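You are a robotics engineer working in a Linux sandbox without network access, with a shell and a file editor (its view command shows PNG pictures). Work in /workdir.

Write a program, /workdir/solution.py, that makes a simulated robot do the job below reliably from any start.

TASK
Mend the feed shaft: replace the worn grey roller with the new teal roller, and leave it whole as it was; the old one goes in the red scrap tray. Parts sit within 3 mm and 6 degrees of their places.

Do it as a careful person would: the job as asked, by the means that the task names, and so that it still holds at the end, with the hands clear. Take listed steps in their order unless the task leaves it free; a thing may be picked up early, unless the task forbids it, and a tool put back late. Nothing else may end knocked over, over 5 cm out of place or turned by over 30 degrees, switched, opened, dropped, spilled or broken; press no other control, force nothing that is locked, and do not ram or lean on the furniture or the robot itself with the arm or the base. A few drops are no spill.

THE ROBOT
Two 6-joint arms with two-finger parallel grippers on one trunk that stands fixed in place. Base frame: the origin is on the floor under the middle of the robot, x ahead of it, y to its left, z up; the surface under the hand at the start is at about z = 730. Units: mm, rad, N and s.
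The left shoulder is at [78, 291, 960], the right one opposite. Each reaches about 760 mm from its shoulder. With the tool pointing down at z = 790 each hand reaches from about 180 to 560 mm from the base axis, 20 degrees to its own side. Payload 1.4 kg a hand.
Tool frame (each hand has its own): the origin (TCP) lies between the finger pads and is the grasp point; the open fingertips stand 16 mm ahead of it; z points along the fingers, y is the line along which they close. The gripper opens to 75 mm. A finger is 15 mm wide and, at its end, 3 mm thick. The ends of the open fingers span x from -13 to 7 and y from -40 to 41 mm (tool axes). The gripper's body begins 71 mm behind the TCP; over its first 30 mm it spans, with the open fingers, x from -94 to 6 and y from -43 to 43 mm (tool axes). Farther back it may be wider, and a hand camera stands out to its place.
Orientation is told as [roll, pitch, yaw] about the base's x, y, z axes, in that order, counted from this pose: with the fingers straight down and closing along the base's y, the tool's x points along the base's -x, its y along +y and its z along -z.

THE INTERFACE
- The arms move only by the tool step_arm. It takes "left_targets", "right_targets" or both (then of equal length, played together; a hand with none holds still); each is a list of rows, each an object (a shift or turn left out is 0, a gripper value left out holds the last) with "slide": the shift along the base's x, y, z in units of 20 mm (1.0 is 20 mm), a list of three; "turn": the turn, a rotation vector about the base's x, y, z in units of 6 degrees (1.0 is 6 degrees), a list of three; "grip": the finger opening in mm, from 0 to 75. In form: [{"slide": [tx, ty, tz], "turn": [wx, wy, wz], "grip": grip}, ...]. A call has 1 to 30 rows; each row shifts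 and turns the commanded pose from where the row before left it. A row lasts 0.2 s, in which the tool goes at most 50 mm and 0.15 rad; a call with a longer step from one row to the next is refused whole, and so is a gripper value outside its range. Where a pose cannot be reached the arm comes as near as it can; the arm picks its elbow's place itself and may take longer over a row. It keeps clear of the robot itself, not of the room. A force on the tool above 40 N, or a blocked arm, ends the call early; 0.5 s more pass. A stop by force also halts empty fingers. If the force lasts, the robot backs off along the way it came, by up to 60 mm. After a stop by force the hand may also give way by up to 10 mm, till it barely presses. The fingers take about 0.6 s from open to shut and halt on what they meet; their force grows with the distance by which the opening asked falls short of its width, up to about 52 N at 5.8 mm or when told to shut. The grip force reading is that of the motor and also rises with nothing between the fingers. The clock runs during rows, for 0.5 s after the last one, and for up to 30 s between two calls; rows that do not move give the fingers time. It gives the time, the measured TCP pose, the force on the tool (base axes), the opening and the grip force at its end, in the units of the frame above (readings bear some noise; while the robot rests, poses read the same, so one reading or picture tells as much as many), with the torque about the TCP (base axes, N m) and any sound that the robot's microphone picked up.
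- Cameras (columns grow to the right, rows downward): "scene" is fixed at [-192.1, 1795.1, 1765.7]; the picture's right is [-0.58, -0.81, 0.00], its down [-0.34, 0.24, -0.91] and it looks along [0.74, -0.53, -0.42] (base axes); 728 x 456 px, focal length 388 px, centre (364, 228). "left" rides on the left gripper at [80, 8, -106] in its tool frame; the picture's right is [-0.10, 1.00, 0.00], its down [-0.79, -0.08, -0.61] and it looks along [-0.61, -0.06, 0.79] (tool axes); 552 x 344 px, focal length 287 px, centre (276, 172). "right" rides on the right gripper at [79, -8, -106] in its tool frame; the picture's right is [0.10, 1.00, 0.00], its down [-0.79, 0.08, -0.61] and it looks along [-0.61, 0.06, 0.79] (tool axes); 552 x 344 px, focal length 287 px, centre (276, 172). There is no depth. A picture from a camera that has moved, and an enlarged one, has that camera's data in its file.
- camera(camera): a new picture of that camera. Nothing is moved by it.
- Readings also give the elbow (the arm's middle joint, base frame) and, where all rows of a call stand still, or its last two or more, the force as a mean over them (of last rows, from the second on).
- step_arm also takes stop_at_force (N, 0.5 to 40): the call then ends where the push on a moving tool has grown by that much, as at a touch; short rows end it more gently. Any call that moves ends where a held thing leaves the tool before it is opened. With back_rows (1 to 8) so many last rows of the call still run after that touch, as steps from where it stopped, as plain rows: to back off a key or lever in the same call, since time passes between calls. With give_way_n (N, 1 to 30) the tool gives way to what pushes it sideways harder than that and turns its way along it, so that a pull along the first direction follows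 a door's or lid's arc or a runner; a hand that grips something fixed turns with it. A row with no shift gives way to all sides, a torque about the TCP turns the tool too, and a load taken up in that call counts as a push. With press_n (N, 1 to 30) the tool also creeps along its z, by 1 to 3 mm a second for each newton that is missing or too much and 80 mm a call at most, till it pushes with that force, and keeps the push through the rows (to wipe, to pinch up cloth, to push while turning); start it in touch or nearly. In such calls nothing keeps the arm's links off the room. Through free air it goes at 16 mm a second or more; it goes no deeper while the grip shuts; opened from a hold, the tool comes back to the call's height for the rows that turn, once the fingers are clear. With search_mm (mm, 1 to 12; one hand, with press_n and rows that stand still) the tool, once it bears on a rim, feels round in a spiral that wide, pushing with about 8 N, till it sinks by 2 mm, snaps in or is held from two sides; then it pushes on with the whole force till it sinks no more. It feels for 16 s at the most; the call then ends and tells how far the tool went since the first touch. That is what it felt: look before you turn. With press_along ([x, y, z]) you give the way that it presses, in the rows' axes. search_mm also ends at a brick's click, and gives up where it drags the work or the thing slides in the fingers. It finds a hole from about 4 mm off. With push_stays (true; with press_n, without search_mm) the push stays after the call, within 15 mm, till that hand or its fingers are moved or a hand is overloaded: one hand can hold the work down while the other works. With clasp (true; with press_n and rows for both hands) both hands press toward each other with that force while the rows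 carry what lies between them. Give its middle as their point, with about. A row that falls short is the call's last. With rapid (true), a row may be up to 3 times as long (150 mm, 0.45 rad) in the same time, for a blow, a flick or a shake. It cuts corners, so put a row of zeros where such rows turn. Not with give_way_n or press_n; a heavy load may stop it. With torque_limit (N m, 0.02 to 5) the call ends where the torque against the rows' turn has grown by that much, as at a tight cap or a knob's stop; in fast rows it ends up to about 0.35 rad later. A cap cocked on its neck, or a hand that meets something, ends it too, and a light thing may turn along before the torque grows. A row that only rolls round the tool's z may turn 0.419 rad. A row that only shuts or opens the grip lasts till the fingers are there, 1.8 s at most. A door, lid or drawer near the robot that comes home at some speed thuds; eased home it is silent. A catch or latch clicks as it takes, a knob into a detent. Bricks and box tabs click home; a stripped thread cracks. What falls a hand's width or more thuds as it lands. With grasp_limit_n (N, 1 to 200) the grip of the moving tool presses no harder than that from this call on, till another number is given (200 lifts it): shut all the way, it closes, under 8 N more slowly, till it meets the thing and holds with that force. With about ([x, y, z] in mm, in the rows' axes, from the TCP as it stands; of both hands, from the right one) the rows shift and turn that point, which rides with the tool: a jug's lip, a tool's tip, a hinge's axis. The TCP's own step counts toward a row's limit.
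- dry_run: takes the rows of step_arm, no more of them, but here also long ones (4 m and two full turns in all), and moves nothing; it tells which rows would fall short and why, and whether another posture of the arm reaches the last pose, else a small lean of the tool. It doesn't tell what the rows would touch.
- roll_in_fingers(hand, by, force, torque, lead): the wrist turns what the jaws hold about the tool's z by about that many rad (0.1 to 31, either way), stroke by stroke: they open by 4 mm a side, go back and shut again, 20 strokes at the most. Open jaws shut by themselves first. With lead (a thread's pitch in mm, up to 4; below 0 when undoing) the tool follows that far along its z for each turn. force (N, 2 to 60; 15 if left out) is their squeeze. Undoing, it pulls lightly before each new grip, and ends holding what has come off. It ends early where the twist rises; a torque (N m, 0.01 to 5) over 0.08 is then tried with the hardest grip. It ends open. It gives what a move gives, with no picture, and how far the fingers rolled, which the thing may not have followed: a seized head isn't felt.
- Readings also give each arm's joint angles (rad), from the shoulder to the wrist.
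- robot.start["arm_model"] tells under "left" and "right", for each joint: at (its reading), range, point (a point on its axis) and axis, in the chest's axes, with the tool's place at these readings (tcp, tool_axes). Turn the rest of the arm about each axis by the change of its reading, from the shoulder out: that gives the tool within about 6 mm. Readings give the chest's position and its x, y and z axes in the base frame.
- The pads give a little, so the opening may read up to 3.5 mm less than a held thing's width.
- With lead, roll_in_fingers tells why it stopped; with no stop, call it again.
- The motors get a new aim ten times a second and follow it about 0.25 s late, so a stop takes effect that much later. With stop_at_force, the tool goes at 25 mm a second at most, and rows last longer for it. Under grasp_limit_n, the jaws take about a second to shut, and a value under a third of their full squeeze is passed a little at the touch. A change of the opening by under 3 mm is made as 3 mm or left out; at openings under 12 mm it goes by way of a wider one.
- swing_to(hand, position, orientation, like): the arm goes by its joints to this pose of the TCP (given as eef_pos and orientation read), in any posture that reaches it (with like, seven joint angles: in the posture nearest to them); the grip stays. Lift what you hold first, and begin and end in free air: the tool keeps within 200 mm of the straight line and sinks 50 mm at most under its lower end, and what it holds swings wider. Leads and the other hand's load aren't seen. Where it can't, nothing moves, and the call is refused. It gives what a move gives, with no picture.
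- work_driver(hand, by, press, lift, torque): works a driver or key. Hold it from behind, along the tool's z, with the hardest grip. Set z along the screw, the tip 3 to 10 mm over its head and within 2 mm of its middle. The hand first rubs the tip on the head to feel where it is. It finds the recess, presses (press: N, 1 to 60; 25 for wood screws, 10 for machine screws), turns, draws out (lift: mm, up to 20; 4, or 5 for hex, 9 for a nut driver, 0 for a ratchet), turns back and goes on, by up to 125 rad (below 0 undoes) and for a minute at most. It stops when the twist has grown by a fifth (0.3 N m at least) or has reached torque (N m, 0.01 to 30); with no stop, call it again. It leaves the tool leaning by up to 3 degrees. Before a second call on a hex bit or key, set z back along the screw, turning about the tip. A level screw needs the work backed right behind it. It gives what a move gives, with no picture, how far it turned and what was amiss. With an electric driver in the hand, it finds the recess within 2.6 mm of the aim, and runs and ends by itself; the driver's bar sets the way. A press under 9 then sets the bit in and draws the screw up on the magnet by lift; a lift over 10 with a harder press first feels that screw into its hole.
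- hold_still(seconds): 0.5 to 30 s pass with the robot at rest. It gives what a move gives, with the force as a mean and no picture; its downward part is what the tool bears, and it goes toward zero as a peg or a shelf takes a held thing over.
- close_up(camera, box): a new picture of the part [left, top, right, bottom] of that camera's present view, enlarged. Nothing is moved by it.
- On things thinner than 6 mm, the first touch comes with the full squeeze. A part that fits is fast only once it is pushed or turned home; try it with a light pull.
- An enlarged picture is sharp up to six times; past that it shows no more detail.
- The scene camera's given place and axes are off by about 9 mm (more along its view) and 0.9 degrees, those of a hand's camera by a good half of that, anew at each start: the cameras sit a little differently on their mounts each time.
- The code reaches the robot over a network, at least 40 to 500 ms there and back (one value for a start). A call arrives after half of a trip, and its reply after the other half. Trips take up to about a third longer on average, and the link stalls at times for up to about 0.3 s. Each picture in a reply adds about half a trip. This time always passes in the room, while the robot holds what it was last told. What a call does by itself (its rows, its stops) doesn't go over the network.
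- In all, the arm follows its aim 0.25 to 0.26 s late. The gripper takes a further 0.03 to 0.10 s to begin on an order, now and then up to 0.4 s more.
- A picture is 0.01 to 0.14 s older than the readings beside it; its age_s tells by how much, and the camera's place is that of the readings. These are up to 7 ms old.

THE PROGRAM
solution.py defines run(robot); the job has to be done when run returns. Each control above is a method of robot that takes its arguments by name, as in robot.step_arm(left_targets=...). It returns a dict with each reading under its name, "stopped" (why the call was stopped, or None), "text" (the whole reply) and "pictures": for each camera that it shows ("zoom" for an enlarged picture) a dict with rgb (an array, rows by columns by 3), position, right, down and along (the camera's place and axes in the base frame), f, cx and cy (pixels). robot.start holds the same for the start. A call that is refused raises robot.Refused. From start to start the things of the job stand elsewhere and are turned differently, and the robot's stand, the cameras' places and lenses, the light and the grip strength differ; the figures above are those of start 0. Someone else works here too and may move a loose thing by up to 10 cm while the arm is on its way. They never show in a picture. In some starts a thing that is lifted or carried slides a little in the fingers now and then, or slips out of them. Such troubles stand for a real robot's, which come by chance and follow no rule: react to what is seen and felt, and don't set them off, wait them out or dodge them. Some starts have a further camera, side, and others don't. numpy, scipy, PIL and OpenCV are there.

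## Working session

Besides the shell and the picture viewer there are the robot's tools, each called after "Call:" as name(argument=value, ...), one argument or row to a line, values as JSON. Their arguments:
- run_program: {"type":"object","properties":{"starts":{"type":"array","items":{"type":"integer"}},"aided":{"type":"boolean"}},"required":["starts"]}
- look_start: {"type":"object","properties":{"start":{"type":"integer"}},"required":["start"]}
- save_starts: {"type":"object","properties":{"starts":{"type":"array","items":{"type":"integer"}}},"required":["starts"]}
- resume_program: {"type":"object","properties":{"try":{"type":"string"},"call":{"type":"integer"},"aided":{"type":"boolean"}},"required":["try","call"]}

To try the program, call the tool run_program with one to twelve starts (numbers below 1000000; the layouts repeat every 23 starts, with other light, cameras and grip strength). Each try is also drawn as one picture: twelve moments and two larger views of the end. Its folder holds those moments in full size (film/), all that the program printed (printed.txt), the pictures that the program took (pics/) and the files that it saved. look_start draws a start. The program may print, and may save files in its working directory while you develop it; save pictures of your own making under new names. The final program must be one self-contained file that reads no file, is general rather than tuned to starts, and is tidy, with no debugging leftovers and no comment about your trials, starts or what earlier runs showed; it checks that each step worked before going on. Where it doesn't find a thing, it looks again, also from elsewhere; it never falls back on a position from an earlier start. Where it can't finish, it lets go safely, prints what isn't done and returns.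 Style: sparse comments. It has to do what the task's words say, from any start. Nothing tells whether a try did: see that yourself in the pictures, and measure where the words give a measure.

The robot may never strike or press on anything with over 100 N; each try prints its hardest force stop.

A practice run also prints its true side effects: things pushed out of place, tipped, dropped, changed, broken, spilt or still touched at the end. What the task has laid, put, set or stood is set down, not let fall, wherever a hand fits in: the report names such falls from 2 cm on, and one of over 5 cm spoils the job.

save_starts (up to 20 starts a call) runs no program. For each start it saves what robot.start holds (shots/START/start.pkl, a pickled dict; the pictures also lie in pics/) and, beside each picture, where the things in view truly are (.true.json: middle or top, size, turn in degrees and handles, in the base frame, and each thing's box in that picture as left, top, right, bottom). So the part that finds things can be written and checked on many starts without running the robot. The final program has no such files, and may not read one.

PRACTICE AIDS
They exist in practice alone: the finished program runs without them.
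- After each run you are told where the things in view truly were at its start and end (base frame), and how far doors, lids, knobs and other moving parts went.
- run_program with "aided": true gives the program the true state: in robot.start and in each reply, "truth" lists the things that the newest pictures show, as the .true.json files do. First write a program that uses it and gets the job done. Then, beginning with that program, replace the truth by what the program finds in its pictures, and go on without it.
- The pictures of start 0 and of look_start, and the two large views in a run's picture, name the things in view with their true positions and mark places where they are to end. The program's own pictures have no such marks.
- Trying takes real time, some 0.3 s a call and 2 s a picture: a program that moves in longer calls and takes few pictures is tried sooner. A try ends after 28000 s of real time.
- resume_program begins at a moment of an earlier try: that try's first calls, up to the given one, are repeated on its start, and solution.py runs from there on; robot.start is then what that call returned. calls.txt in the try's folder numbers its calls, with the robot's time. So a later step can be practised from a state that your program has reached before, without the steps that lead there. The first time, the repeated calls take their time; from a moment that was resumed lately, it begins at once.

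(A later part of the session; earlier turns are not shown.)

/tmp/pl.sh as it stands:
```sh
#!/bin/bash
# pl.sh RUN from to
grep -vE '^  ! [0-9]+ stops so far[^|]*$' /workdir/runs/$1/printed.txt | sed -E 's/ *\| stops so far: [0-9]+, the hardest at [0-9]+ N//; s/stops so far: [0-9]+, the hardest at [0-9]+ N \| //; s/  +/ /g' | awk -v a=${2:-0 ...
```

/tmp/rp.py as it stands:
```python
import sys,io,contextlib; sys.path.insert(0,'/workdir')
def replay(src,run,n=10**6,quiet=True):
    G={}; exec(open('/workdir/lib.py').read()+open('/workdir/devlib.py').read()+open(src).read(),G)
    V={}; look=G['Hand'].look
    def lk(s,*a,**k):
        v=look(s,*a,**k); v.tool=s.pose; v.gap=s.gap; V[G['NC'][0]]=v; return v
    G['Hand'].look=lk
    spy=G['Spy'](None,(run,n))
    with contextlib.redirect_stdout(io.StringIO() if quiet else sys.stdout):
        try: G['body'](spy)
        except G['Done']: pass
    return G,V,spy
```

View /workdir/v/a.png

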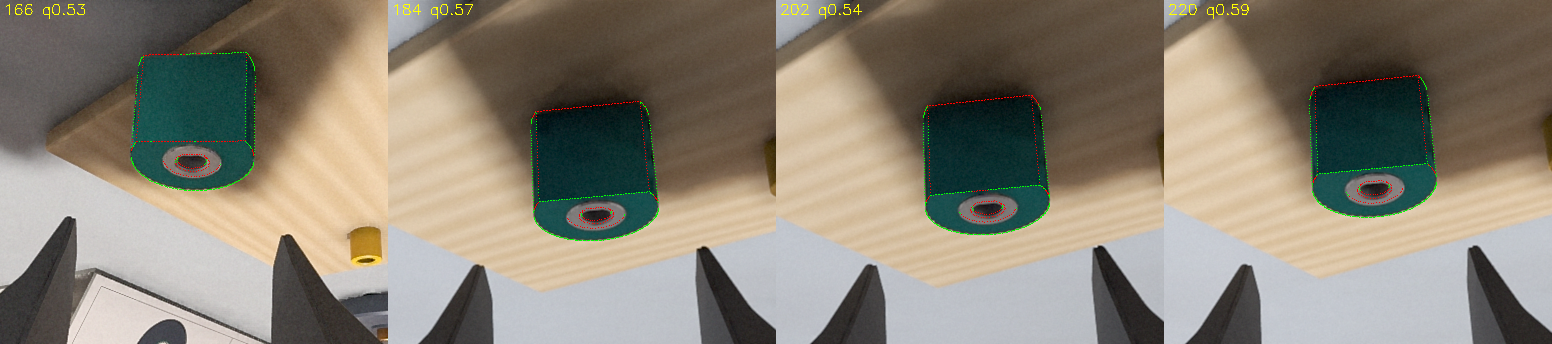

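```bash
cd /workdir && /tmp/pl.sh 041_start9 0 600 | grep -v "stopped in row . ( \[\]" | cut -c1-135
```

```text
[36] survey <[430.5 73.4 730. ] tilt [0. 0.] yaw -165> [290.04 200.59 734. ] 5 q [0.81 0.8 0.86]
[36] find teal
[41] inspect True <[ 644.7 -113. 738.8] tilt [-0.2 0.3] yaw 68> q [0.31 0.24 0.28]
[41] take_off cap
[44] sight_stand q [0.83] F [0. 1. 1.] gap 37.0
[50] hold_stand <[406.5 49.1 759.3] tilt [33.1 33.3] z-0.57 yaw -45> q [] F [-1. -2. 11.] gap 0.0
[51] sight_stand q [0.77] F [-1. -0. 1.] gap 37.0
[54] close_on q [] F [-1. 2. 1.] gap 15.7
 ! 58 heard: pop 
[60] pull_cap q [] F [-0. 1. 0.] gap 15.7
[65] set_down L <[443.3 170.7 730. ] tilt [0. 0.1] yaw -139>
[67] see_load <[ 3.2 -4. 18.1] tilt [-14.4 24.9] z-0.86 yaw 120> q [0.97 0.99] F [-0. 0. 1.] gap 15.7
[69] touch_down 1.7 q [] F [-0. -1. 1.] gap 15.7
[72] sight True <[445.4 169.8 733.2] tilt [0. 0.1] yaw -139> q [0.94] F [ 1. 0. -2.] gap 35.7
[72] take_off gear
[75] sight_stand q [0.84] F [0. 0. 2.] gap 53.7
[78] close_on q [] F [0. 0. 1.] gap 32.7
[81] set_down L <[471.7 -40. 730.1] tilt [0.2 0.2] yaw -159>
[83] see_load <[ 9.2 -16.3 8.8] tilt [-26.7 46.7] z-0.34 yaw 120> q [0.31 0.83 0.33] F [-1. 0. 2.] gap 32.7
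 ! 84 stopped in row 7 (left hand): the force on the tool passed its limit at 40 N (the readings are from after the stop) 
[87] touch_down 21.3 q [] F [-1. 1. 15.] gap 32.7
Setback: something is in the way of the gear
[87] recover
[95] find_stand <[431.4 73. 729.1] tilt [0.3 0.2] yaw -165> [290.04 200.59 734. ] 3 q [0.97 0.94]
[95] set_down L <[597.8 4.8 744.8] tilt [ 13.1 -14.5] yaw -168>
[97] see_load <[ 9.6 -16.5 8.4] tilt [-26.7 46.7] z-0.34 yaw 120> q [0.77 0.58] F [-2. 1. 1.] gap 32.7
[100] touch_down 0.7 q [] F [ 1. -1. 0.] gap 32.7
[102] find gear
[107] inspect True <[596.4 11.2 740.5] tilt [-0. -0.] yaw 171> q [0.39 0.45 0.28]
[107] take_off feed
[110] sight_stand q [0.69] F [ 1. -1. 2.] gap 43.7
[115] close_on q [] F [-2. 1. 0.] gap 23.1
[118] set_down L <[472.4 -38.9 730. ] tilt [-0.2 -0.2] yaw -149>
[120] see_load <[ 2.4 -6.8 24.9] tilt [-9.5 27.1] z-0.86 yaw 109> q [0.72 0.73] F [ 0. -0. 2.] gap 23.1
[123] touch_down 1.2 q [] F [-3. 3. 1.] gap 23.0
[126] sight True <[472.5 -37.9 731.5] tilt [-0.1 -0.2] yaw -149> q [0.86] F [ 4. -4. -2.] gap 43.0
[126] take_off spacer
[129] sight_stand q [0.69] F [-2. 1. 2.] gap 35.0
[134] close_on q [] F [-3. 2. -0.] gap 13.8
[137] set_down L <[387.5 -12.4 730. ] tilt [-0.1 -0.1] yaw -144>
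 ! 138 heard: thud, thud | stopped in row 10 (left hand): the held thing left the tool 
Setback: the spacer slipped out of the left hand
[138] recover
[147] seated False q [0.38]
[147] find_stand <[430. 73.2 729.2] tilt [0.2 0.2] yaw -165> [290.04 200.59 734. ] 1 q [1. 0.95 0.38]
[147] find spacer
[152] inspect False [383.69 -8.13 742. ] q [0.14 0.11 0.14]
[171] inspect True <[319.6 70.3 735.1] tilt [0. 0.] yaw -2> q [0.37 0.38 0.33]
[171] take_off grey
[174] sight_stand q [0.79] F [-0. -1. 2.] gap 56.3
[179] close_on q [] F [-1. 1. 0.] gap 34.8
[182] scrap L
[184] find_tray [285.61 199.22 734. ] q [] F [ 1. -1. 1.] gap 34.8
[185] see_load <[ 8.9 -4.4 29.1] tilt [-31.2 12.8] z-0.81 yaw 158> q [0.67 0.67] F [ 1. -1. 1.] gap 34.8
[187] see_load <[ 9.6 -4.4 29.4] tilt [-31.1 12.9] z-0.81 yaw 157> q [0.66 0.66] F [-4. 2. 1.] gap 34.8
 ! 189 stopped in row 12 []
 ! 190 stopped in row 12 []
[190] touch_down 2.1 q [] F [ 3. -1. -1.] gap 34.8
[194] find_tray [285.12 199.05 734. ] q [] F [ 1. -1. 2.] gap 54.8
[194] pick R teal G(yaw -90 pitch 45)
[198] sight True <[ 638.6 -107.4 736.7] tilt [-0.1 0.3] yaw 67> q [0.6] F [-4. -2. 2.] gap 48.0
[204] close_on q [] F [ 1. -1. -0.] gap 27.6
[206] see_load <[-4.7 7.3 18.9] tilt [ 2.3 -40.3] z-0.71 yaw -87> q [0.12 0.23 0.23] F [-1. 1. -2.] gap 27.6
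[206] set_down R <[613.2 -51.8 740.6] tilt [5.4 3.9] yaw 124>
[208] see_load <[-3.7 7.3 18.8] tilt [ 2.4 -40.3] z-0.71 yaw -86> q [0.64 0.61] F [-3. -2. 0.] gap 27.6
[212] touch_down -2.2 q [] F [-1. 0. 2.] gap 27.6
[215] sight True <[610.9 -52.8 738.8] tilt [5.1 4.2] yaw 129> q [0.44] F [ 1. -0. -2.] gap 47.6
[215] pick R teal G(yaw -130 pitch 41)
[218] sight False None q [0.39] F [-1. -0. 1.] gap 57.6
Setback: the new teal roller isn't where it was
[218] recover
[228] seated False q [0.23]
[228] find_stand <[431. 73. 729.4] tilt [0.3 0. ] yaw -165> [285.12 199.05 734. ] 0 q [0.95 0.96 0.23]
[228] find teal
[234] inspect True <[614.8 -56.7 736.1] tilt [-0. 0.1] yaw 125> q [0.42 0.3 0.3 ]
[234] pick R teal G(yaw -90 pitch 36)
[238] sight True <[611.3 -50.9 736.6] tilt [0.1 0.2] yaw 127> q [0.66] F [-4. -2. 1.] gap 47.6
[244] close_on q [] F [1. 0. 2.] gap 27.5
[246] see_load <[-4.1 9.8 27.1] tilt [ 0.3 -33.9] z-0.81 yaw -90> q [0.19 0.27 0.28] F [-1. -1. -2.] gap 27.5
[246] put_on R
 ! 249 left hand out of reach, approached as far as the arm can: row 10 (row 10: the arm would meet the other arm; short by 17.0 mm and
 ! 250 left hand out of reach, approached as far as the arm can: row 2 (row 2: the arm would meet the other arm; short by 26.0 mm and 0
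Setback: the left hand didn't get where it should
[250] recover
 ! 253 right hand out of reach, approached as far as the arm can: row 1 (row 1: the arm would meet the other arm; short by 7.0 mm and 0
[259] find_stand <[430.3 73.1 729.5] tilt [0.4 0.1] yaw -165> [285.12 199.05 734. ] 0 q [0.96 0.97]
[259] set_down R <[402.3 -10.9 730. ] tilt [ 0. -0.] yaw 120>
[262] see_load <[-4.2 9.4 27.3] tilt [ 0.2 -33.9] z-0.81 yaw -90> q [0.23 0.22 0.22] F [0. 0. 2.] gap 27.5
 ! 264 stopped in row 10 []
[264] touch_down -2.0 q [] F [-2. -1. 0.] gap 27.5
[267] sight True <[401.1 -10.5 728. ] tilt [0. 0.] yaw 120> q [0.62] F [ 2. 2. -1.] gap 47.5
[267] pick L teal G(yaw -180 pitch 10)
[271] sight False None q [0.2] F [ 0. -0. 2.] gap 55.8
Setback: the new teal roller isn't where it was
[271] recover
[280] seated False q [0.19]
[280] find_stand <[430. 73.2 729.4] tilt [ 0.3 -0. ] yaw -165> [285.12 199.05 734. ] 0 q [1. 0.95 0.19]
[280] find teal
[285] inspect True <[351.1 27.3 727. ] tilt [-6.3 -8.9] yaw 150> q [0.21 0.35 0.24]
[285] pick L teal G(yaw -246 pitch 5)
[289] sight True <[348.3 31. 730.8] tilt [-6.9 -8.5] yaw 147> q [0.41] F [ 0. -0. 0.] gap 55.8
[295] close_on q [] F [-2. 5. 2.] gap 32.2
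[297] see_load <[-3.2 -0.6 23.4] tilt [5.5 1.8] z-0.99 yaw -78> q [0.42 0.21 0.21] F [ 1. -1. -1.] gap 32.2
[297] set_down L <[402.5 186.5 731. ] tilt [-1.7 -5.2] yaw -133>
[299] see_load <[-3.2 -0.6 23.4] tilt [5.5 1.8] z-0.99 yaw -78> q [0.25 0.13 0.16] F [-2. -0. 1.] gap 32.2
[301] touch_down -0.2 q [] F [-2. 1. 2.] gap 32.2
[304] sight True <[409.1 186.7 730.7] tilt [-1.7 -5.2] yaw -133> q [0.4] F [ 0. -0. -2.] gap 52.1
[304] pick L teal G(yaw 90 pitch 36)
[307] sight True <[409.7 186.7 728.9] tilt [-1.6 -5.2] yaw -132> q [0.42] F [-0. 0. 3.] gap 48.1
[311] close_on q [] F [-0. 0. 4.] gap 27.6
[313] see_load <[-4.1 -8.1 25.7] tilt [ 0.2 33.2] z-0.82 yaw 89> q [0.25 0.31 0.31] F [-0. -1. -3.] gap 27.6
[313] put_on L
[317] sight_stand q [0.93] F [ 0. -1. 1.] gap 74.5
[319] see_load <[-4.7 -7.6 25.6] tilt [-0.1 33.2] z-0.82 yaw 89> q [0.24 0.35 0.34] F [-1. 1. 2.] gap 27.6
[322] gauge <[ -2.7 0.6 132.8] tilt [0. 0.5] yaw -0> q [0.9 0.94 0.61] F [ 1. -0. 0.] gap 27.6
[326] gauge <[ -1.3 -0.8 130.3] tilt [0.1 0.5] yaw -0> q [0.87 0.93 0.53] F [-1. -0. 1.] gap 27.6
 ! 327 the left tool went since the first touch: [0.3, -0.2, -2.1] 
[327] feel_down <[ 0.6 2.2 104.6] tilt [ 2. -1.4] yaw 1> q [] F [-0. -0. 6.] gap 27.6
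[328] feel_down <[ 0.3 1.6 103.8] tilt [ 1.8 -1.5] yaw 0> q [] F [-1. 0. 5.] gap 27.6
[330] feel_down <[ 1.8 2.9 101.8] tilt [ 1.8 -1.5] yaw -0> q [] F [ 1. -0. 8.] gap 27.6
[332] feel_down <[ 2.4 3.4 100.1] tilt [ 1.6 -1.8] yaw 0> q [] F [-0. 0. 9.] gap 27.6
[334] feel_down <[ 3.2 5.7 97.2] tilt [ 1.3 -2.3] yaw 0> q [] F [-0. 0. 12.] gap 27.6
[337] sight_stand q [0.81] F [ 3. -2. -2.] gap 47.6
[337] seated True q [0.65]
[337] pick L spacer G(yaw -230 pitch 30)
[341] sight True <[321.8 69.6 731. ] tilt [0. 0.] yaw 178> q [0.94] F [ 0. -1. 3.] gap 34.6
[349] close_on q [] F [ 0. -1. 2.] gap 13.7
[351] see_load <[ 4.1 -5.2 18.8] tilt [-18.6 22. ] z-0.86 yaw 131> q [0.74 0.75] F [ 1. 1. -1.] gap 13.7
[351] put_on L
[355] sight_stand q [0.84] F [0. 1. 2.] gap 74.5
[357] see_load <[ 3.9 -4.9 18.8] tilt [-18.6 21.9] z-0.86 yaw 131> q [0.73 0.74] F [-1. 1. 0.] gap 13.7
[360] gauge <[ -2. 0.4 133.3] tilt [-0.1 -0.4] yaw -0> q [0.81 0.82 0.53] F [-0. 2. 1.] gap 13.6
[364] gauge <[ -0.2 -0.2 125.8] tilt [-0.1 -0.3] yaw -0> q [0.8 0.81 0.58] F [-1. 2. -0.] gap 13.6
 ! 365 the left tool went since the first touch: [0.1, 0.1, -0.2] 
[365] feel_down <[ 0.1 0.2 60.4] tilt [ 0.6 -1.2] yaw -0> q [] F [0. 1. 8.] gap 13.6
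[368] sight_stand q [0.66] F [ 2. -2. -0.] gap 33.6
[368] seated True q [0.68]
[368] pick L feed G(yaw -230 pitch 30)
[372] sight True <[471.1 -39.4 730.2] tilt [0.1 0. ] yaw -169> q [0.9] F [0. 1. 2.] gap 43.6
[378] close_on q [] F [-0. 1. 2.] gap 23.0
[380] see_load <[ 3.9 -4.8 24.8] tilt [-18.7 21.9] z-0.86 yaw 131> q [0.72 0.7 ] F [-0. -1. -3.] gap 23.0
[380] put_on L
[384] sight_stand q [0.86] F [-1. -1. 2.] gap 74.5
[386] see_load <[ 4. -4.8 24.9] tilt [-18.7 21.9] z-0.86 yaw 131> q [0.71 0.71] F [0. 1. 1.] gap 23.0
[389] gauge <[ -0.6 0.4 131.7] tilt [-0.4 -0.2] yaw 0> q [0.84 0.84 0.57] F [-2. 2. 1.] gap 23.0
[393] gauge <[ 0.8 0.8 129.9] tilt [-0.2 -0.2] yaw -0> q [0.82 0.84 0.57] F [1. 1. 1.] gap 23.0
 ! 394 the left tool went since the first touch: [1.0, 0.4, -46.3] | stopped in row 3 (left hand): it sank and bears again, or is held 
[394] feel_down <[ 0.7 -0.6 77.8] tilt [-0.3 0.9] yaw 0> q [] F [-1. 0. 3.] gap 23.0
[397] sight_stand q [0.67] F [ 2. -3. -1.] gap 43.0
[397] seated True q [0.88]
[397] pick L gear G(yaw -220 pitch 30)
[401] sight False None q [0.2] F [-4. 3. 1.] gap 54.0
Setback: the gear isn't where it was
[401] recover
 ! 402 left hand out of reach, approached as far as the arm can: row 2 (row 2: the arm is stretched; short by 8.0 mm and 0.0 rad) | sto
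[410] seated False q [0.31]
[410] find_stand <[431.3 67.9 729.3] tilt [0.4 0.5] yaw -165> [285.12 199.05 734. ] 3 q [0.94 0.95 0.31]
[410] find gear
[415] inspect True <[595.9 10.1 739.7] tilt [-0. -0.] yaw 14> q [0.46 0.35 0.21]
[415] pick L gear G(yaw 10 pitch 52)
[418] sight True <[597.9 13.5 739.8] tilt [-0. -0.] yaw 14> q [0.74] F [ 0. -1. 1.] gap 54.0
[424] close_on q [] F [ 2. -2. -1.] gap 31.9
[426] see_load <[-5.3 -1.1 15.1] tilt [49. 8.4] z-0.50 yaw 9> q [0.75 0.96] F [ 0. -0. -1.] gap 31.8
[426] set_down L <[571.3 11.9 739. ] tilt [0. 0.] yaw -79>
[428] see_load <[-5.4 -0.1 14.9] tilt [49. 8.4] z-0.50 yaw 9> q [0.93 0.96] F [ 1. -1. 1.] gap 31.8
[431] touch_down 2.6 q [] F [-1. 0. 1.] gap 31.8
[434] sight True <[572.2 11.7 740.4] tilt [ 0. -0.] yaw -79> q [0.93] F [ 3. -2. -1.] gap 51.8
[434] pick L gear G(yaw 80 pitch 30)
[437] sight True <[574.6 12.4 739.3] tilt [ 0. -0.] yaw -79> q [0.69] F [-8. 5. 0.] gap 54.8
[445] close_on q [] F [-4. 5. 1.] gap 32.4
[447] see_load <[ -2.3 -15.1 10.5] tilt [ 9.2 53.1] z-0.34 yaw 80> q [0.44 0.67 0.37] F [-5. 4. -0.] gap 32.4
[447] put_on L
[451] sight_stand q [0.72] F [-0. 1. 1.] gap 74.5
[453] see_load <[ -4.2 -17.1 10. ] tilt [ 9.2 53.1] z-0.34 yaw 80> q [0.79 0.47] F [ 2. -0. 0.] gap 32.4
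[456] gauge <[ -6.7 -2.5 134.6] tilt [0.1 0.7] yaw -0> q [0.73 0.77 0.75] F [-1. 0. 1.] gap 32.4
[460] gauge <[ -0.7 1.8 128.7] tilt [-0.3 0.3] yaw -0> q [0.83 0.78 0.71] F [0. 1. 2.] gap 32.4
[464] gauge <[ 2. 0.5 128.9] tilt [-0.1 0.1] yaw -0> q [0.81 0.76 0.75] F [-1. 1. 1.] gap 32.4
[468] gauge <[ 1.6 4.8 129.2] tilt [-0.1 0.2] yaw 0> q [0.78 0.77 0.8 ] F [-0. 0. 2.] gap 32.4
[472] gauge <[ 0.8 4. 129.3] tilt [-0. 0.4] yaw 0> q [0.84 0.77 0.72] F [1. 0. 1.] gap 32.4
 ! 473 the left tool went since the first touch: [0.1, -0.3, -1.7] 
[473] feel_down <[ 3. 6.3 123.4] tilt [ 1.1 -5.4] yaw -3> q [] F [1. 1. 8.] gap 32.4
[475] see_load <[ -3.2 -25.6 8.4] tilt [ 9.2 53.1] z-0.34 yaw 80> q [0.39 0.55 0.57] F [-0. -0. -2.] gap 32.4
[478] gauge <[ -5.9 -6.1 122. ] tilt [-0.8 3.4] yaw 2> q [0.78 0.8 0.68] F [-1. -0. -2.] gap 32.4
[482] gauge <[ -4.7 -4. 123.1] tilt [-0.1 2.1] yaw 1> q [0.73 0.78 0.71] F [-0. -0. 1.] gap 32.4
[486] gauge <[ -1.7 -3.6 123.9] tilt [0.1 0.4] yaw 0> q [0.72 0.79 0.7 ] F [-1. 1. 2.] gap 32.4
[490] gauge <[ 0.4 -1.6 128.1] tilt [0.1 0.2] yaw -0> q [0.7 0.77 0.64] F [-1. 1. 0.] gap 32.4
 ! 491 the left tool went since the first touch: [-0.3, 13.9, -26.5] | stopped in row 3 (left hand): it sank and bears again, or is hel
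[491] feel_down <[ -1. -12.7 97.2] tilt [-0.4 -2. ] yaw -1> q [] F [-1. 3. 2.] gap 32.2
[494] sight_stand q [0.61] F [ 2. 0. -1.] gap 52.2
[494] seated False q [0.36]
Setback: the gear isn't on its seat
[494] recover
[504] seated False q [0.37]
[504] find_stand <[429.8 68.1 728.8] tilt [0.4 0. ] yaw -165> [285.12 199.05 734. ] 3 q [0.94 0.92 0.37]
[504] find gear
[513] inspect False [427.44 68.66 741. ] q []
[532] inspect False [380. 75. 739.] q [0.55 0.14 0.19]
[536] inspect False [419. 117. 739.] q [0.45 0.18 0.42]
[543] inspect False [443. 18. 739.] q [0.16 0.37 0.24]
[548] inspect False [386. 42. 739.] q [0.22 0.24 0.23]
[552] inspect False [452. 114. 739.] q [0.49 0.45 0.35]
Setback: the gear wasn't found
[552] recover
[561] seated False q [0.31]
[561] find_stand <[430.5 67.9 728.8] tilt [0.3 0. ] yaw -165> [285.12 199.05 734. ] 3 q [0.95 0.92 0.31]
[561] find gear
[570] inspect False [427.44 68.66 741. ] q []
[589] inspect False [380. 54. 739.] q [0.28 0.15 0.23]
[593] inspect False [410. 114. 739.] q [0.22 0.23 0.21]
[600] inspect False [434. 18. 739.] q [0.27 0.15 0.21]
```

```bash
cd /workdir && python3 rp.py runs/041_start9 83:0,b 2>/dev/null; python3 rp.py runs/041_start9 75:0 83:0 83:b 97:0 437:0 447:0 447:b 453:0 206:0 208:0 215 218 c4 x0.7
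```

```text
75 [429.7  72.1 729.8] tilt [-0.   0.4] yaw -165 q 0.84 share 1.00
83 [471.7 -40.4 763.3] tilt [0.2 0.3] yaw -159 q 0.29 share 0.88
83 [472.8 -41.3 762. ] tilt [ 28.5 -23.2] z0.77 yaw -159 q 0.83 share 0.59
97 [600.    6.1 776.6] tilt [ 12.7 -14.4] yaw -169 q 0.77 share 0.60
437 [574.6  12.4 739.3] tilt [ 0. -0.] yaw -79 q 0.69 share 1.00
447 [578.5  13.6 772.9] tilt [ 0.4 -0.3] yaw -79 q 0.54 share 0.88
447 [573.   14.2 775.5] tilt [37.2  0.3] z0.76 yaw -79 q 0.67 share 0.60
453 [432.9  65.1 869.7] tilt [ 0.1 -0.7] yaw -166 q 0.79 share 0.79
206 [ 639.4 -110.4  773.4] tilt [0.1 0.4] yaw 64 q 0.58 share 0.74
208 [614.9 -51.4 776.1] tilt [5.6 3.7] yaw 123 q 0.64 share 0.76
215 [610.9 -52.8 738.8] tilt [5.1 4.2] yaw 129 q 0.44 share 1.00
218 [610.6 -54.2 737.3] tilt [5.3 3.8] yaw 124 q 0.39 share 1.00
```

View /workdir/v/a.png

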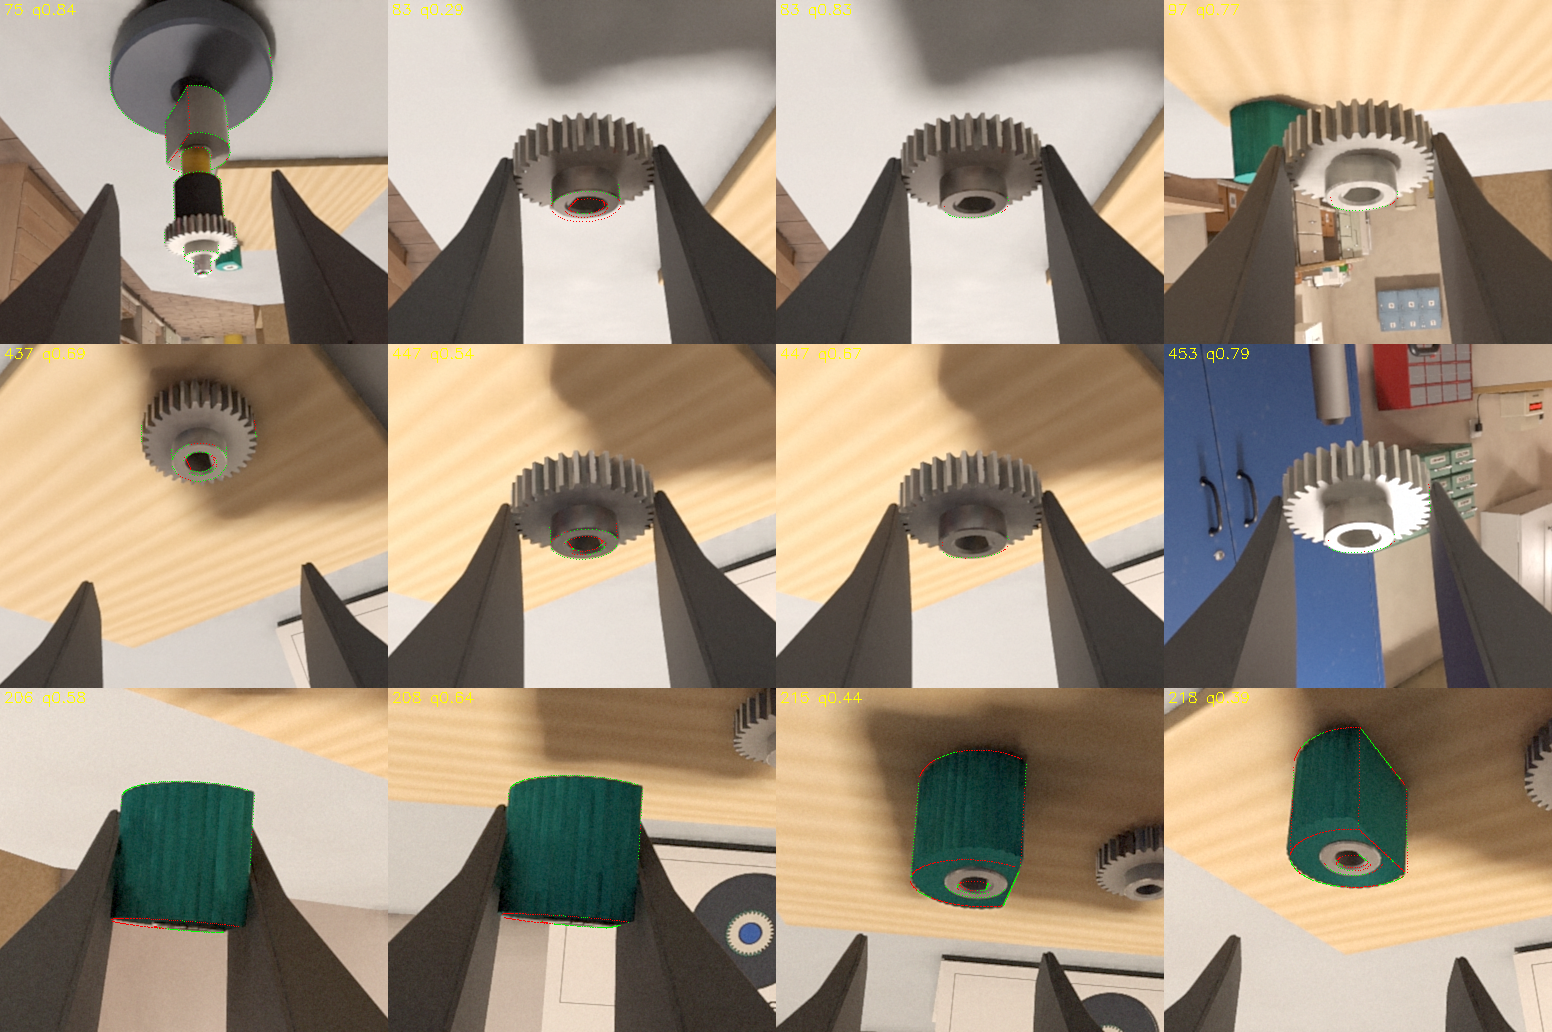

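```bash
cd /workdir && for s in 2 3 5 10 12 13; do echo "== $s"; /tmp/pl.sh 041_start$s | grep -nE "press_cap|snap|pop|passed its" | cut -c1-100 | tr '\n' ';' | sed 's/stopped in row//g; s/(left hand): the force on the tool passed its limit//g; s/(the readings[^;]*//g'; echo; done; cat > /tmp/cap.py <<'EOF'
import pickle,sys,numpy as np
np.set_printoptions(precision=1,suppress=True,linewidth=200)
log=pickle.load(open(sys.argv[1]+'/rec.pkl','rb')); side='left'
a=int(sys.argv[2]); p0=None
for i in range(a,int(sys.argv[3])+1):
    n,kw,r=log[i]
    if n!='step_arm': continue
    p=np.array(r[side+'_eef_pos']); o=np.degrees(r[side+'_orientation'])
    if p0 is None: p0,o0=p,o; print(i,p,o)
    print(i,p-p0,o-o0,'F',np.array(r[side+'_ft_force']).round(0),r[side+'_wrist_torque'],'snap' in r['text'])
EOF
python3 /tmp/cap.py runs/041_start2 437 449; python3 /tmp/cap.py runs/041_start2 465 473;  python3 /tmp/cap.py runs/041_start10 521 533; python3 /tmp/cap.py runs/041_start12 338 345
```

```text
== 2
9: ! 56 heard: pop ;175:[431] press_cap L;177: ! 449  5  at 41 N (the reading;178:Setback: the cap hasn't snapped home;181:[460] press_cap L;183: ! 473 heard: snap ;
== 3
9: ! 65 heard: pop ;153:[378] press_cap L;155: ! 387 heard: snap ;
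== 5
9: ! 67 heard: pop ;144:[359] press_cap L;146: ! 377  4  at 40 N (the reading;147:Setback: the cap hasn't snapped home;150:[388] press_cap L;152: ! 402  2  at 47 N (the reading;153:Setback: the cap hasn't snapped home;161: ! 434 heard: snap ;162: ! 440 heard: pop ;189:[492] press_cap L;191: ! 511  3  at 44 N (the reading;192:Setback: the cap hasn't snapped home;195:[522] press_cap L;197: ! 530 heard: snap ;
== 10
9: ! 67 heard: pop ;215:[515] press_cap L;217:Setback: the cap hasn't snapped home;220:[543] press_cap L;222:Setback: the cap hasn't snapped home;
== 12
9: ! 65 heard: pop ;137:[332] press_cap L;139: ! 344 heard: snap ;
== 13
9: ! 65 heard: pop ;138:[327] press_cap L;140: ! 341  4  at 41 N (the reading;141:Setback: the cap hasn't snapped home;144:[352] press_cap L;146: ! 365  5  at 42 N (the reading;147:Setback: the cap hasn't snapped home;155: ! 391 heard: snap ;156: ! 397 heard: pop ;179:[443] press_cap L;181: ! 462  2  at 43 N (the reading;182:Setback: the cap hasn't snapped home;185:[473] press_cap L;187: ! 488  4  at 42 N (the reading;188:Setback: the cap hasn't snapped home;217:[558] press_cap L;219: ! 574  4  at 41 N (the reading;220:Setback: the cap hasn't snapped home;223:[585] press_cap L;225: ! 595 heard: snap ;
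437 [419.4 -59.9 882.7] [ -2.7 -16.  -48.2]
437 [0. 0. 0.] [0. 0. 0.] F [ 3. -3.  2.] [0.02, 0.07, -0.03] False
438 [ 1.7 -1.4 10.6] [ 0.3 -0.7  0.1] F [ 5. -6.  1.] [-0.03, 0.02, -0.05] False
439 [ 0.8 -1.  -0.2] [ 0.3 -0.2  0.2] F [-2.  2. -0.] [-0.03, 0.0, -0.05] False
440 [ 1.6 -2.  10. ] [ 0.4 -0.7  0.3] F [-0.  2. -2.] [-0.05, -0.04, -0.05] False
441 [ 1.6 -1.9  3.5] [ 0.4 -0.5  0.3] F [ 2. -2.  1.] [0.01, 0.06, -0.02] False
442 [ 0.4  0.  -1.2] [ 0.8 -0.5  0.3] F [ 4. -4.  7.] [0.01, 0.07, -0.05] False
443 [ 0.2 -0.5 -2.7] [ 0.8 -0.3  0.2] F [-1.  1.  9.] [-0.02, 0.05, 0.02] False
444 [-0.8  0.4 -4.5] [0.9 0.  0.2] F [ 0. -1. 16.] [0.08, 0.01, 0.0] False
445 [-1.5  1.3 -6.6] [0.9 0.5 0.2] F [-4.  2. 20.] [0.03, 0.0, -0.03] False
446 [-2.5  2.8 -8.9] [0.9 0.9 0.2] F [-1.  0. 26.] [0.05, 0.03, 0.01] False
447 [ -2.8   3.4 -12.8] [0.9 1.2 0.3] F [-1. -0. 28.] [0.08, -0.02, 0.02] False
448 [ -3.8   3.5 -15.3] [1.1 1.6 0.3] F [-0. -0. 32.] [0.03, -0.02, -0.01] False
449 [-0.4  1.7 -5.1] [1.3 0.1 0.4] F [-2.  1. 13.] [0.11, 0.01, 0.01] False
465 [419.9 -61.  883.4] [ -2.9 -15.9 -48.2]
465 [0. 0. 0.] [0. 0. 0.] F [ 1. -1.  0.] [0.0, 0.03, 0.01] False
466 [ 1.2 -0.2  8.8] [ 0.3 -0.4  0.2] F [ 0.  1. -2.] [-0.04, 0.0, -0.04] False
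467 [-0.3  1.3  0.4] [0.2 0.1 0.2] F [ 4. -4.  1.] [0.04, 0.03, -0.04] False
468 [ 0.8 -0.6  9.5] [ 0.7 -0.7  0.2] F [-3.  3. -2.] [-0.05, -0.03, -0.03] False
469 [ 0.5 -1.1  3.9] [ 0.7 -0.7  0.3] F [ 1. -1.  1.] [0.01, 0.01, -0.05] False
470 [-0.5 -0.4 -3.3] [ 0.9 -0.6  0.4] F [ 3. -3.  8.] [0.06, 0.03, -0.03] False
471 [-1.1 -0.5 -4.7] [ 1.  -0.3  0.3] F [-3.  3.  9.] [0.03, -0.01, -0.06] False
472 [ 0.  -0.4 -5.7] [ 1.  -0.5  0.3] F [ 1. -2. 16.] [0.06, 0.08, 0.0] False
473 [ 0.9  0.5 -7.5] [ 1.2 -0.3  0.4] F [-1.  1. 23.] [0.07, 0.01, 0.05] True
521 [546.8  87.7 888.8] [  2.6 -23.8 -25.6]
521 [0. 0. 0.] [0. 0. 0.] F [-2.  0.  1.] [-0.02, 0.04, -0.02] False
522 [1.3 1.9 3.3] [ 0.1 -0.3  0.2] F [ 6. -2.  0.] [0.02, -0.01, 0.04] False
523 [ 1.   3.1 -3.2] [ 0.1 -0.2  0.2] F [ 2. -1.  1.] [0.0, 0.03, 0.0] False
524 [1.3 1.4 4.9] [ 0.5 -0.4 -0.3] F [-2.  1. -2.] [-0.03, -0.07, 0.03] False
525 [ 0.6  1.2 -2.3] [ 0.5 -0.3 -0.3] F [ 2. -1.  1.] [-0.01, 0.04, 0.01] False
526 [ 0.4  2.  -5.8] [ 0.5 -0.6 -0.2] F [-5.  3.  5.] [0.02, 0.09, 0.02] False
527 [ 0.3  2.  -7.4] [ 0.5 -0.6 -0.2] F [-4.  3. 11.] [0.0, 0.05, 0.05] False
528 [-0.1  1.9 -8.8] [ 0.6 -0.4 -0.5] F [-4.  2. 17.] [0.0, 0.1, -0.01] False
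529 [ -2.1   4.2 -11.5] [ 0.5  0.1 -0.5] F [-1.  1. 24.] [-0.02, 0.15, -0.02] False
530 [ -3.9   3.2 -15.7] [ 0.5  1.  -0.6] F [-4.  2. 26.] [-0.06, 0.07, -0.02] False
531 [ -5.9   3.9 -19.9] [ 0.5  1.1 -0.6] F [-1.  1. 29.] [-0.08, 0.08, -0.01] False
532 [ -5.9   5.4 -21.2] [ 0.5  1.7 -0.5] F [ 0. -0. 35.] [-0.07, 0.05, 0.02] False
533 [ 3.5  1.9 20.1] [ 0.6 -0.9 -0.6] F [-3.  2. -0.] [-0.02, -0.02, -0.03] False
338 [471.5 -76.8 886.8] [  0.6 -31.  -44.5]
338 [0. 0. 0.] [0. 0. 0.] F [-0.  1.  1.] [0.02, 0.03, -0.01] False
339 [ 1.2 -1.8  5.8] [ 0.5 -0.5  0.1] F [-2.  2. -2.] [-0.02, -0.01, -0.05] False
340 [ 0.1 -2.5  0.2] [ 0.5 -0.3  0.1] F [-0.  1.  1.] [0.0, 0.04, -0.01] False
341 [-1.  -2.4 -4.4] [ 0.6 -0.8  0.3] F [ 1. -1. 11.] [0.06, 0.11, -0.04] False
342 [-1.1 -2.1 -5.9] [ 0.6 -0.5  0.4] F [-4.  4. 12.] [0.04, 0.04, 0.01] False
343 [-0.7 -0.9 -7.6] [ 0.6 -0.2  0.5] F [-5.  5. 19.] [0.06, 0.03, 0.01] False
344 [ -3.6  -0.3 -11.6] [0.7 0.1 0.3] F [-4.  4. 24.] [0.0, 0.02, -0.03] True
345 [ 2.  -4.7 20.3] [ 0.7 -1.2  0.6] F [-3.  3. -2.] [-0.02, -0.05, 0.0] False
```

```bash
cd /workdir && /tmp/pl.sh 041_start5 355 442 | cut -c1-120; python3 /tmp/rd.py runs/041_start5 428 440 | cut -c1-170; /tmp/pl.sh 041_start13 378 398 | cut -c1-120; python3 /tmp/rd.py runs/041_start13 386 393 | cut -c1-170
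```

```text
[355] gauge <[ -1.3 0.9 127.7] tilt [-0.3 0.2] yaw -0> q [0.86 0.84 0.63] F [0. 0. 2.] gap 15.5
 ! 356 the left tool went since the first touch: [-1.4, 0.7, -1.3] 
[356] feel_down <[ -5.9 1.5 117.1] tilt [ 4.7 -2.1] yaw -0> q [] F [-3. -0. 6.] gap 15.5
[359] sight_stand q [0.73] F [ 2. -1. -1.] gap 35.5
[359] seated True q [0.83]
[359] press_cap L
[363] sight_stand q [0.81] F [-4. 2. -1.] gap 0.0
 ! 377 stopped in row 4 (left hand): the force on the tool passed its limit at 40 N (the readings are from after the sto
Setback: the cap hasn't snapped home
[379] recover
[388] find_stand <[456.6 66.8 731.7] tilt [-0. -0.1] yaw 169> [514.37 273.61 734. ] 5 q [0.93 0.93]
[388] press_cap L
[391] sight_stand q [0.87] F [ 1. -1. 0.] gap 0.0
 ! 402 stopped in row 2 (left hand): the force on the tool passed its limit at 47 N (the readings are from after the sto
Setback: the cap hasn't snapped home
[404] recover
[413] find_stand <[457.6 67.6 731.8] tilt [-0.1 -0. ] yaw 169> [514.37 273.61 734. ] 5 q [0.89 0.89]
[413] take_off cap
[416] sight_stand q [0.75] F [-0. -1. 2.] gap 37.0
[424] hold_stand <[434.1 45. 759.4] tilt [34.5 31.8] z-0.57 yaw -47> q [] F [-1. 0. 11.] gap 0.0
[425] sight_stand q [0.79] F [-0. 0. -0.] gap 37.0
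[432] close_on q [] F [ 2. -1. 1.] gap 16.0
 ! 434 heard: snap 
 ! 440 heard: pop 
[440] pull_cap q [] F [-0. 0. -1.] gap 16.0
428 1 cmd [-11.3   4.7   1.4] [ 2.5 -1.5  2.4] pos [445.6  86.8 860.1] [ -3.5 -27.9 -17.1] F [ 3.4 -1.3 -0.1] [0.04, 0.05, -0.03] gap 37.0 0.0 
429 4 cmd [11.3 -3.9 -0.2] [-0.  0. -0.] pos [458.5  81.1 863.1] [ -3.7 -28.6 -16.9] F [-3.4  2.2 -0.7] [-0.01, -0.01, -0.01] gap 37.0 0.1 
430 1 cmd [-11.6   4.9   0.5] [ 1.8 -0.8  0.3] pos [447.1  87.4 861.3] [ -1.2 -28.2 -17.8] F [ 4.  -3.  -0.9] [0.0, 0.06, -0.02] gap 37.0 0.0 
431 4 cmd [11.3 -3.9 -0.2] [-0.  0. -0.] pos [458.2  83.  863.2] [ -1.3 -28.7 -17.6] F [-3.2  1.2 -0.5] [-0.06, 0.01, -0.02] gap 37.0 0.0 
432 3 cmd [0. 0. 0.] [0. 0. 0.] pos [457.4  83.1 862.2] [ -1.3 -28.7 -17.6] F [ 1.7 -0.7  1. ] [0.04, 0.0, 0.02] gap 16.0 57.5 
433 0 cmd [0. 0. 0.] [0. 0. 0.] pos [457.5  83.  862.1] [ -1.3 -28.7 -17.6] F [-0.4 -0.5  0.9] [0.02, 0.04, 0.0] gap 16.0 58.5 
434 5 cmd [ 3.7 -2.2  4.5] [-0.9 -1.1  0.1] pos [457.9  83.1 863. ] [ -1.4 -28.6 -17.5] F [ 1.1 -1.6 -4.2] [0.08, 0.1, 0.01] gap 16.0 58.0 
435 4 cmd [ 3.3 -1.8  4.3] [-0.5 -0.9 -0.1] pos [458.1  82.6 863.5] [ -1.4 -28.7 -17.6] F [ -1.6   0.5 -10.6] [0.04, 0.03, -0.01] gap 16.0 57.8 
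436 4 cmd [ 3.3 -1.8  4.4] [-0.5 -0.9 -0.1] pos [458.2  82.9 864.2] [ -1.5 -28.7 -17.5] F [ -0.4   0.8 -14.4] [0.05, 0.01, 0.0] gap 16.0 57.6 
437 0 cmd [0. 0. 0.] [0. 0. 0.] pos [458.   82.8 864.3] [ -1.5 -28.7 -17.5] F [  0.3   0.3 -14.4] [0.07, 0.06, 0.04] gap 16.0 57.9 
438 4 cmd [ 3.2 -1.7  4.4] [-0.5 -0.9 -0.1] pos [457.6  82.4 865.4] [ -1.5 -28.5 -17.6] F [ -0.7   0.9 -18.1] [0.05, 0.04, -0.03] gap 16.0 57.7 
439 4 cmd [ 3.1 -1.7  4.5] [-0.5 -0.9 -0.1] pos [457.9  83.1 865.9] [ -1.6 -28.6 -17.5] F [ -0.3   0.  -18.6] [0.04, 0.03, 0.03] gap 16.0 57.8 
440 4 cmd [ 3.2 -1.7  4.6] [-0.5 -0.9 -0.1] pos [476.7  74.3 888.4] [ -2.7 -34.2 -17.1] F [-0.4  0.3 -0.8] [0.0, 0.03, 0.02] gap 16.0 58.1 
[379] sight_stand q [0.73] F [ 0. -0. 1.] gap 36.7
[385] hold_stand <[409.1 30.3 759.5] tilt [34.1 32.2] z-0.57 yaw -47> q [] F [-1. -1. 10.] gap 0.0
[386] sight_stand q [0.66] F [-0. -0. 0.] gap 36.7
[389] close_on q [] F [-2. 1. 0.] gap 15.7
 ! 391 heard: snap 
 ! 397 heard: pop 
[397] pull_cap q [] F [ 0. -1. -1.] gap 15.8
386 close_up
387 3 cmd [ 17.  -33.6  -1. ] [-1.6  0.5 -0.3] pos [434.9  63.8 868.2] [  7.1 -30.2 -66.3] F [-3.7  3.4  0. ] [-0.02, -0.07, -0.03] gap 36.7 0.0 
388 5 cmd [  5.7 -10.6  -0.1] [-0. -0.  0.] pos [440.5  52.  869. ] [  6.8 -30.4 -66.5] F [-3.2  1.8 -0.3] [-0.06, -0.04, -0.03] gap 36.7 0.1 
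389 3 cmd [0. 0. 0.] [0. 0. 0.] pos [440.   51.6 869. ] [  6.3 -30.6 -66.3] F [-1.7  1.   0.4] [0.01, 0.01, 0.0] gap 15.7 59.8 
390 0 cmd [0. 0. 0.] [0. 0. 0.] pos [440.1  51.6 869.1] [  6.3 -30.6 -66.3] F [-1.   0.7  0.7] [-0.02, -0.03, -0.02] gap 15.7 59.5 
391 5 cmd [ 4.  -3.3  5.9] [-0.8 -1.3 -0.1] pos [439.8  50.6 869.7] [  6.4 -30.5 -66.4] F [-0.8  0.1 -1.2] [-0.03, 0.11, -0.01] gap 15.7 59.2 
392 4 cmd [ 3.1 -2.2  4.5] [-0.6 -0.9 -0. ] pos [440.7  51.1 870.3] [  6.4 -30.7 -66.4] F [-1.1  1.  -9.1] [-0.03, -0.02, -0.05] gap 15.7 60.2 
393 5 cmd [ 3.3 -2.2  4.7] [-0.6 -0.9 -0. ] pos [440.7  50.7 871.3] [  6.6 -30.8 -66.5] F [ 4.  -2.7 -7.3] [0.05, 0.12, 0.0] gap 15.7 59.9 
3-- only hand cameras useful. pictures upside down. close_up crops (same axes, own f,cx,cy), sharp to 6x
4:- stack (table z=730): base D90, bush(755), grey D-roller 760-790 (36x28, flat normal = yaw-90), yellow spacer D15 790-806, black feed roller D24 806-832, white gear D34 832-846 hub up, blue cap D17 847-861 (press fit); shaft top 854; D-shaft
5:- stand ~10 N, lifts with cap -> must be held down. leaflet (420 wide, printed parts!) ~200 behind stand, front foot ~105 behind
6-- layouts 5, 12: teal roller leans on board edge (tilt 30/42 deg). stand L-dist 416-562, R 431-649; teal R 338-611; tray L 264-579
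7-- rows are relative to last COMMAND; stick-slip ~1.5mm; joint stiffness ~[300,300,300,22,22,22] Nm/rad (feed-forward force works)
8-- reach from J1 axis (60,+-300): pitch0 450-490, 20deg 540-570, 30deg 590-610, 40deg 630-650
--
--
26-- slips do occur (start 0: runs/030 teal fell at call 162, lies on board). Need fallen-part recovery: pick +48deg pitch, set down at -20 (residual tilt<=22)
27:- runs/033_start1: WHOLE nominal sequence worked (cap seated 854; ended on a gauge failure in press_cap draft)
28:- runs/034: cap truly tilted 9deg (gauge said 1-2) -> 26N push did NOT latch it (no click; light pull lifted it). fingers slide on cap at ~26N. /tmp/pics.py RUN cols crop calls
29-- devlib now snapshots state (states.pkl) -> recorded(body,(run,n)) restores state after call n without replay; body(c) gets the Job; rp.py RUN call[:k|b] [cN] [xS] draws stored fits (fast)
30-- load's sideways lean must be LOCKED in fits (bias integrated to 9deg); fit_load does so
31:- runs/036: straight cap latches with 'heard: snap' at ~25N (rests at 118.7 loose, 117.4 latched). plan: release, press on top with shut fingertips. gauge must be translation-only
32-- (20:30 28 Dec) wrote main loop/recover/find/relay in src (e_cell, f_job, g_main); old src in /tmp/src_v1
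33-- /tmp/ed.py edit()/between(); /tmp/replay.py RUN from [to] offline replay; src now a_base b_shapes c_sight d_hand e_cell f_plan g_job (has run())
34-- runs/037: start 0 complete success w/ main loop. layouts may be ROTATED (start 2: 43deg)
```

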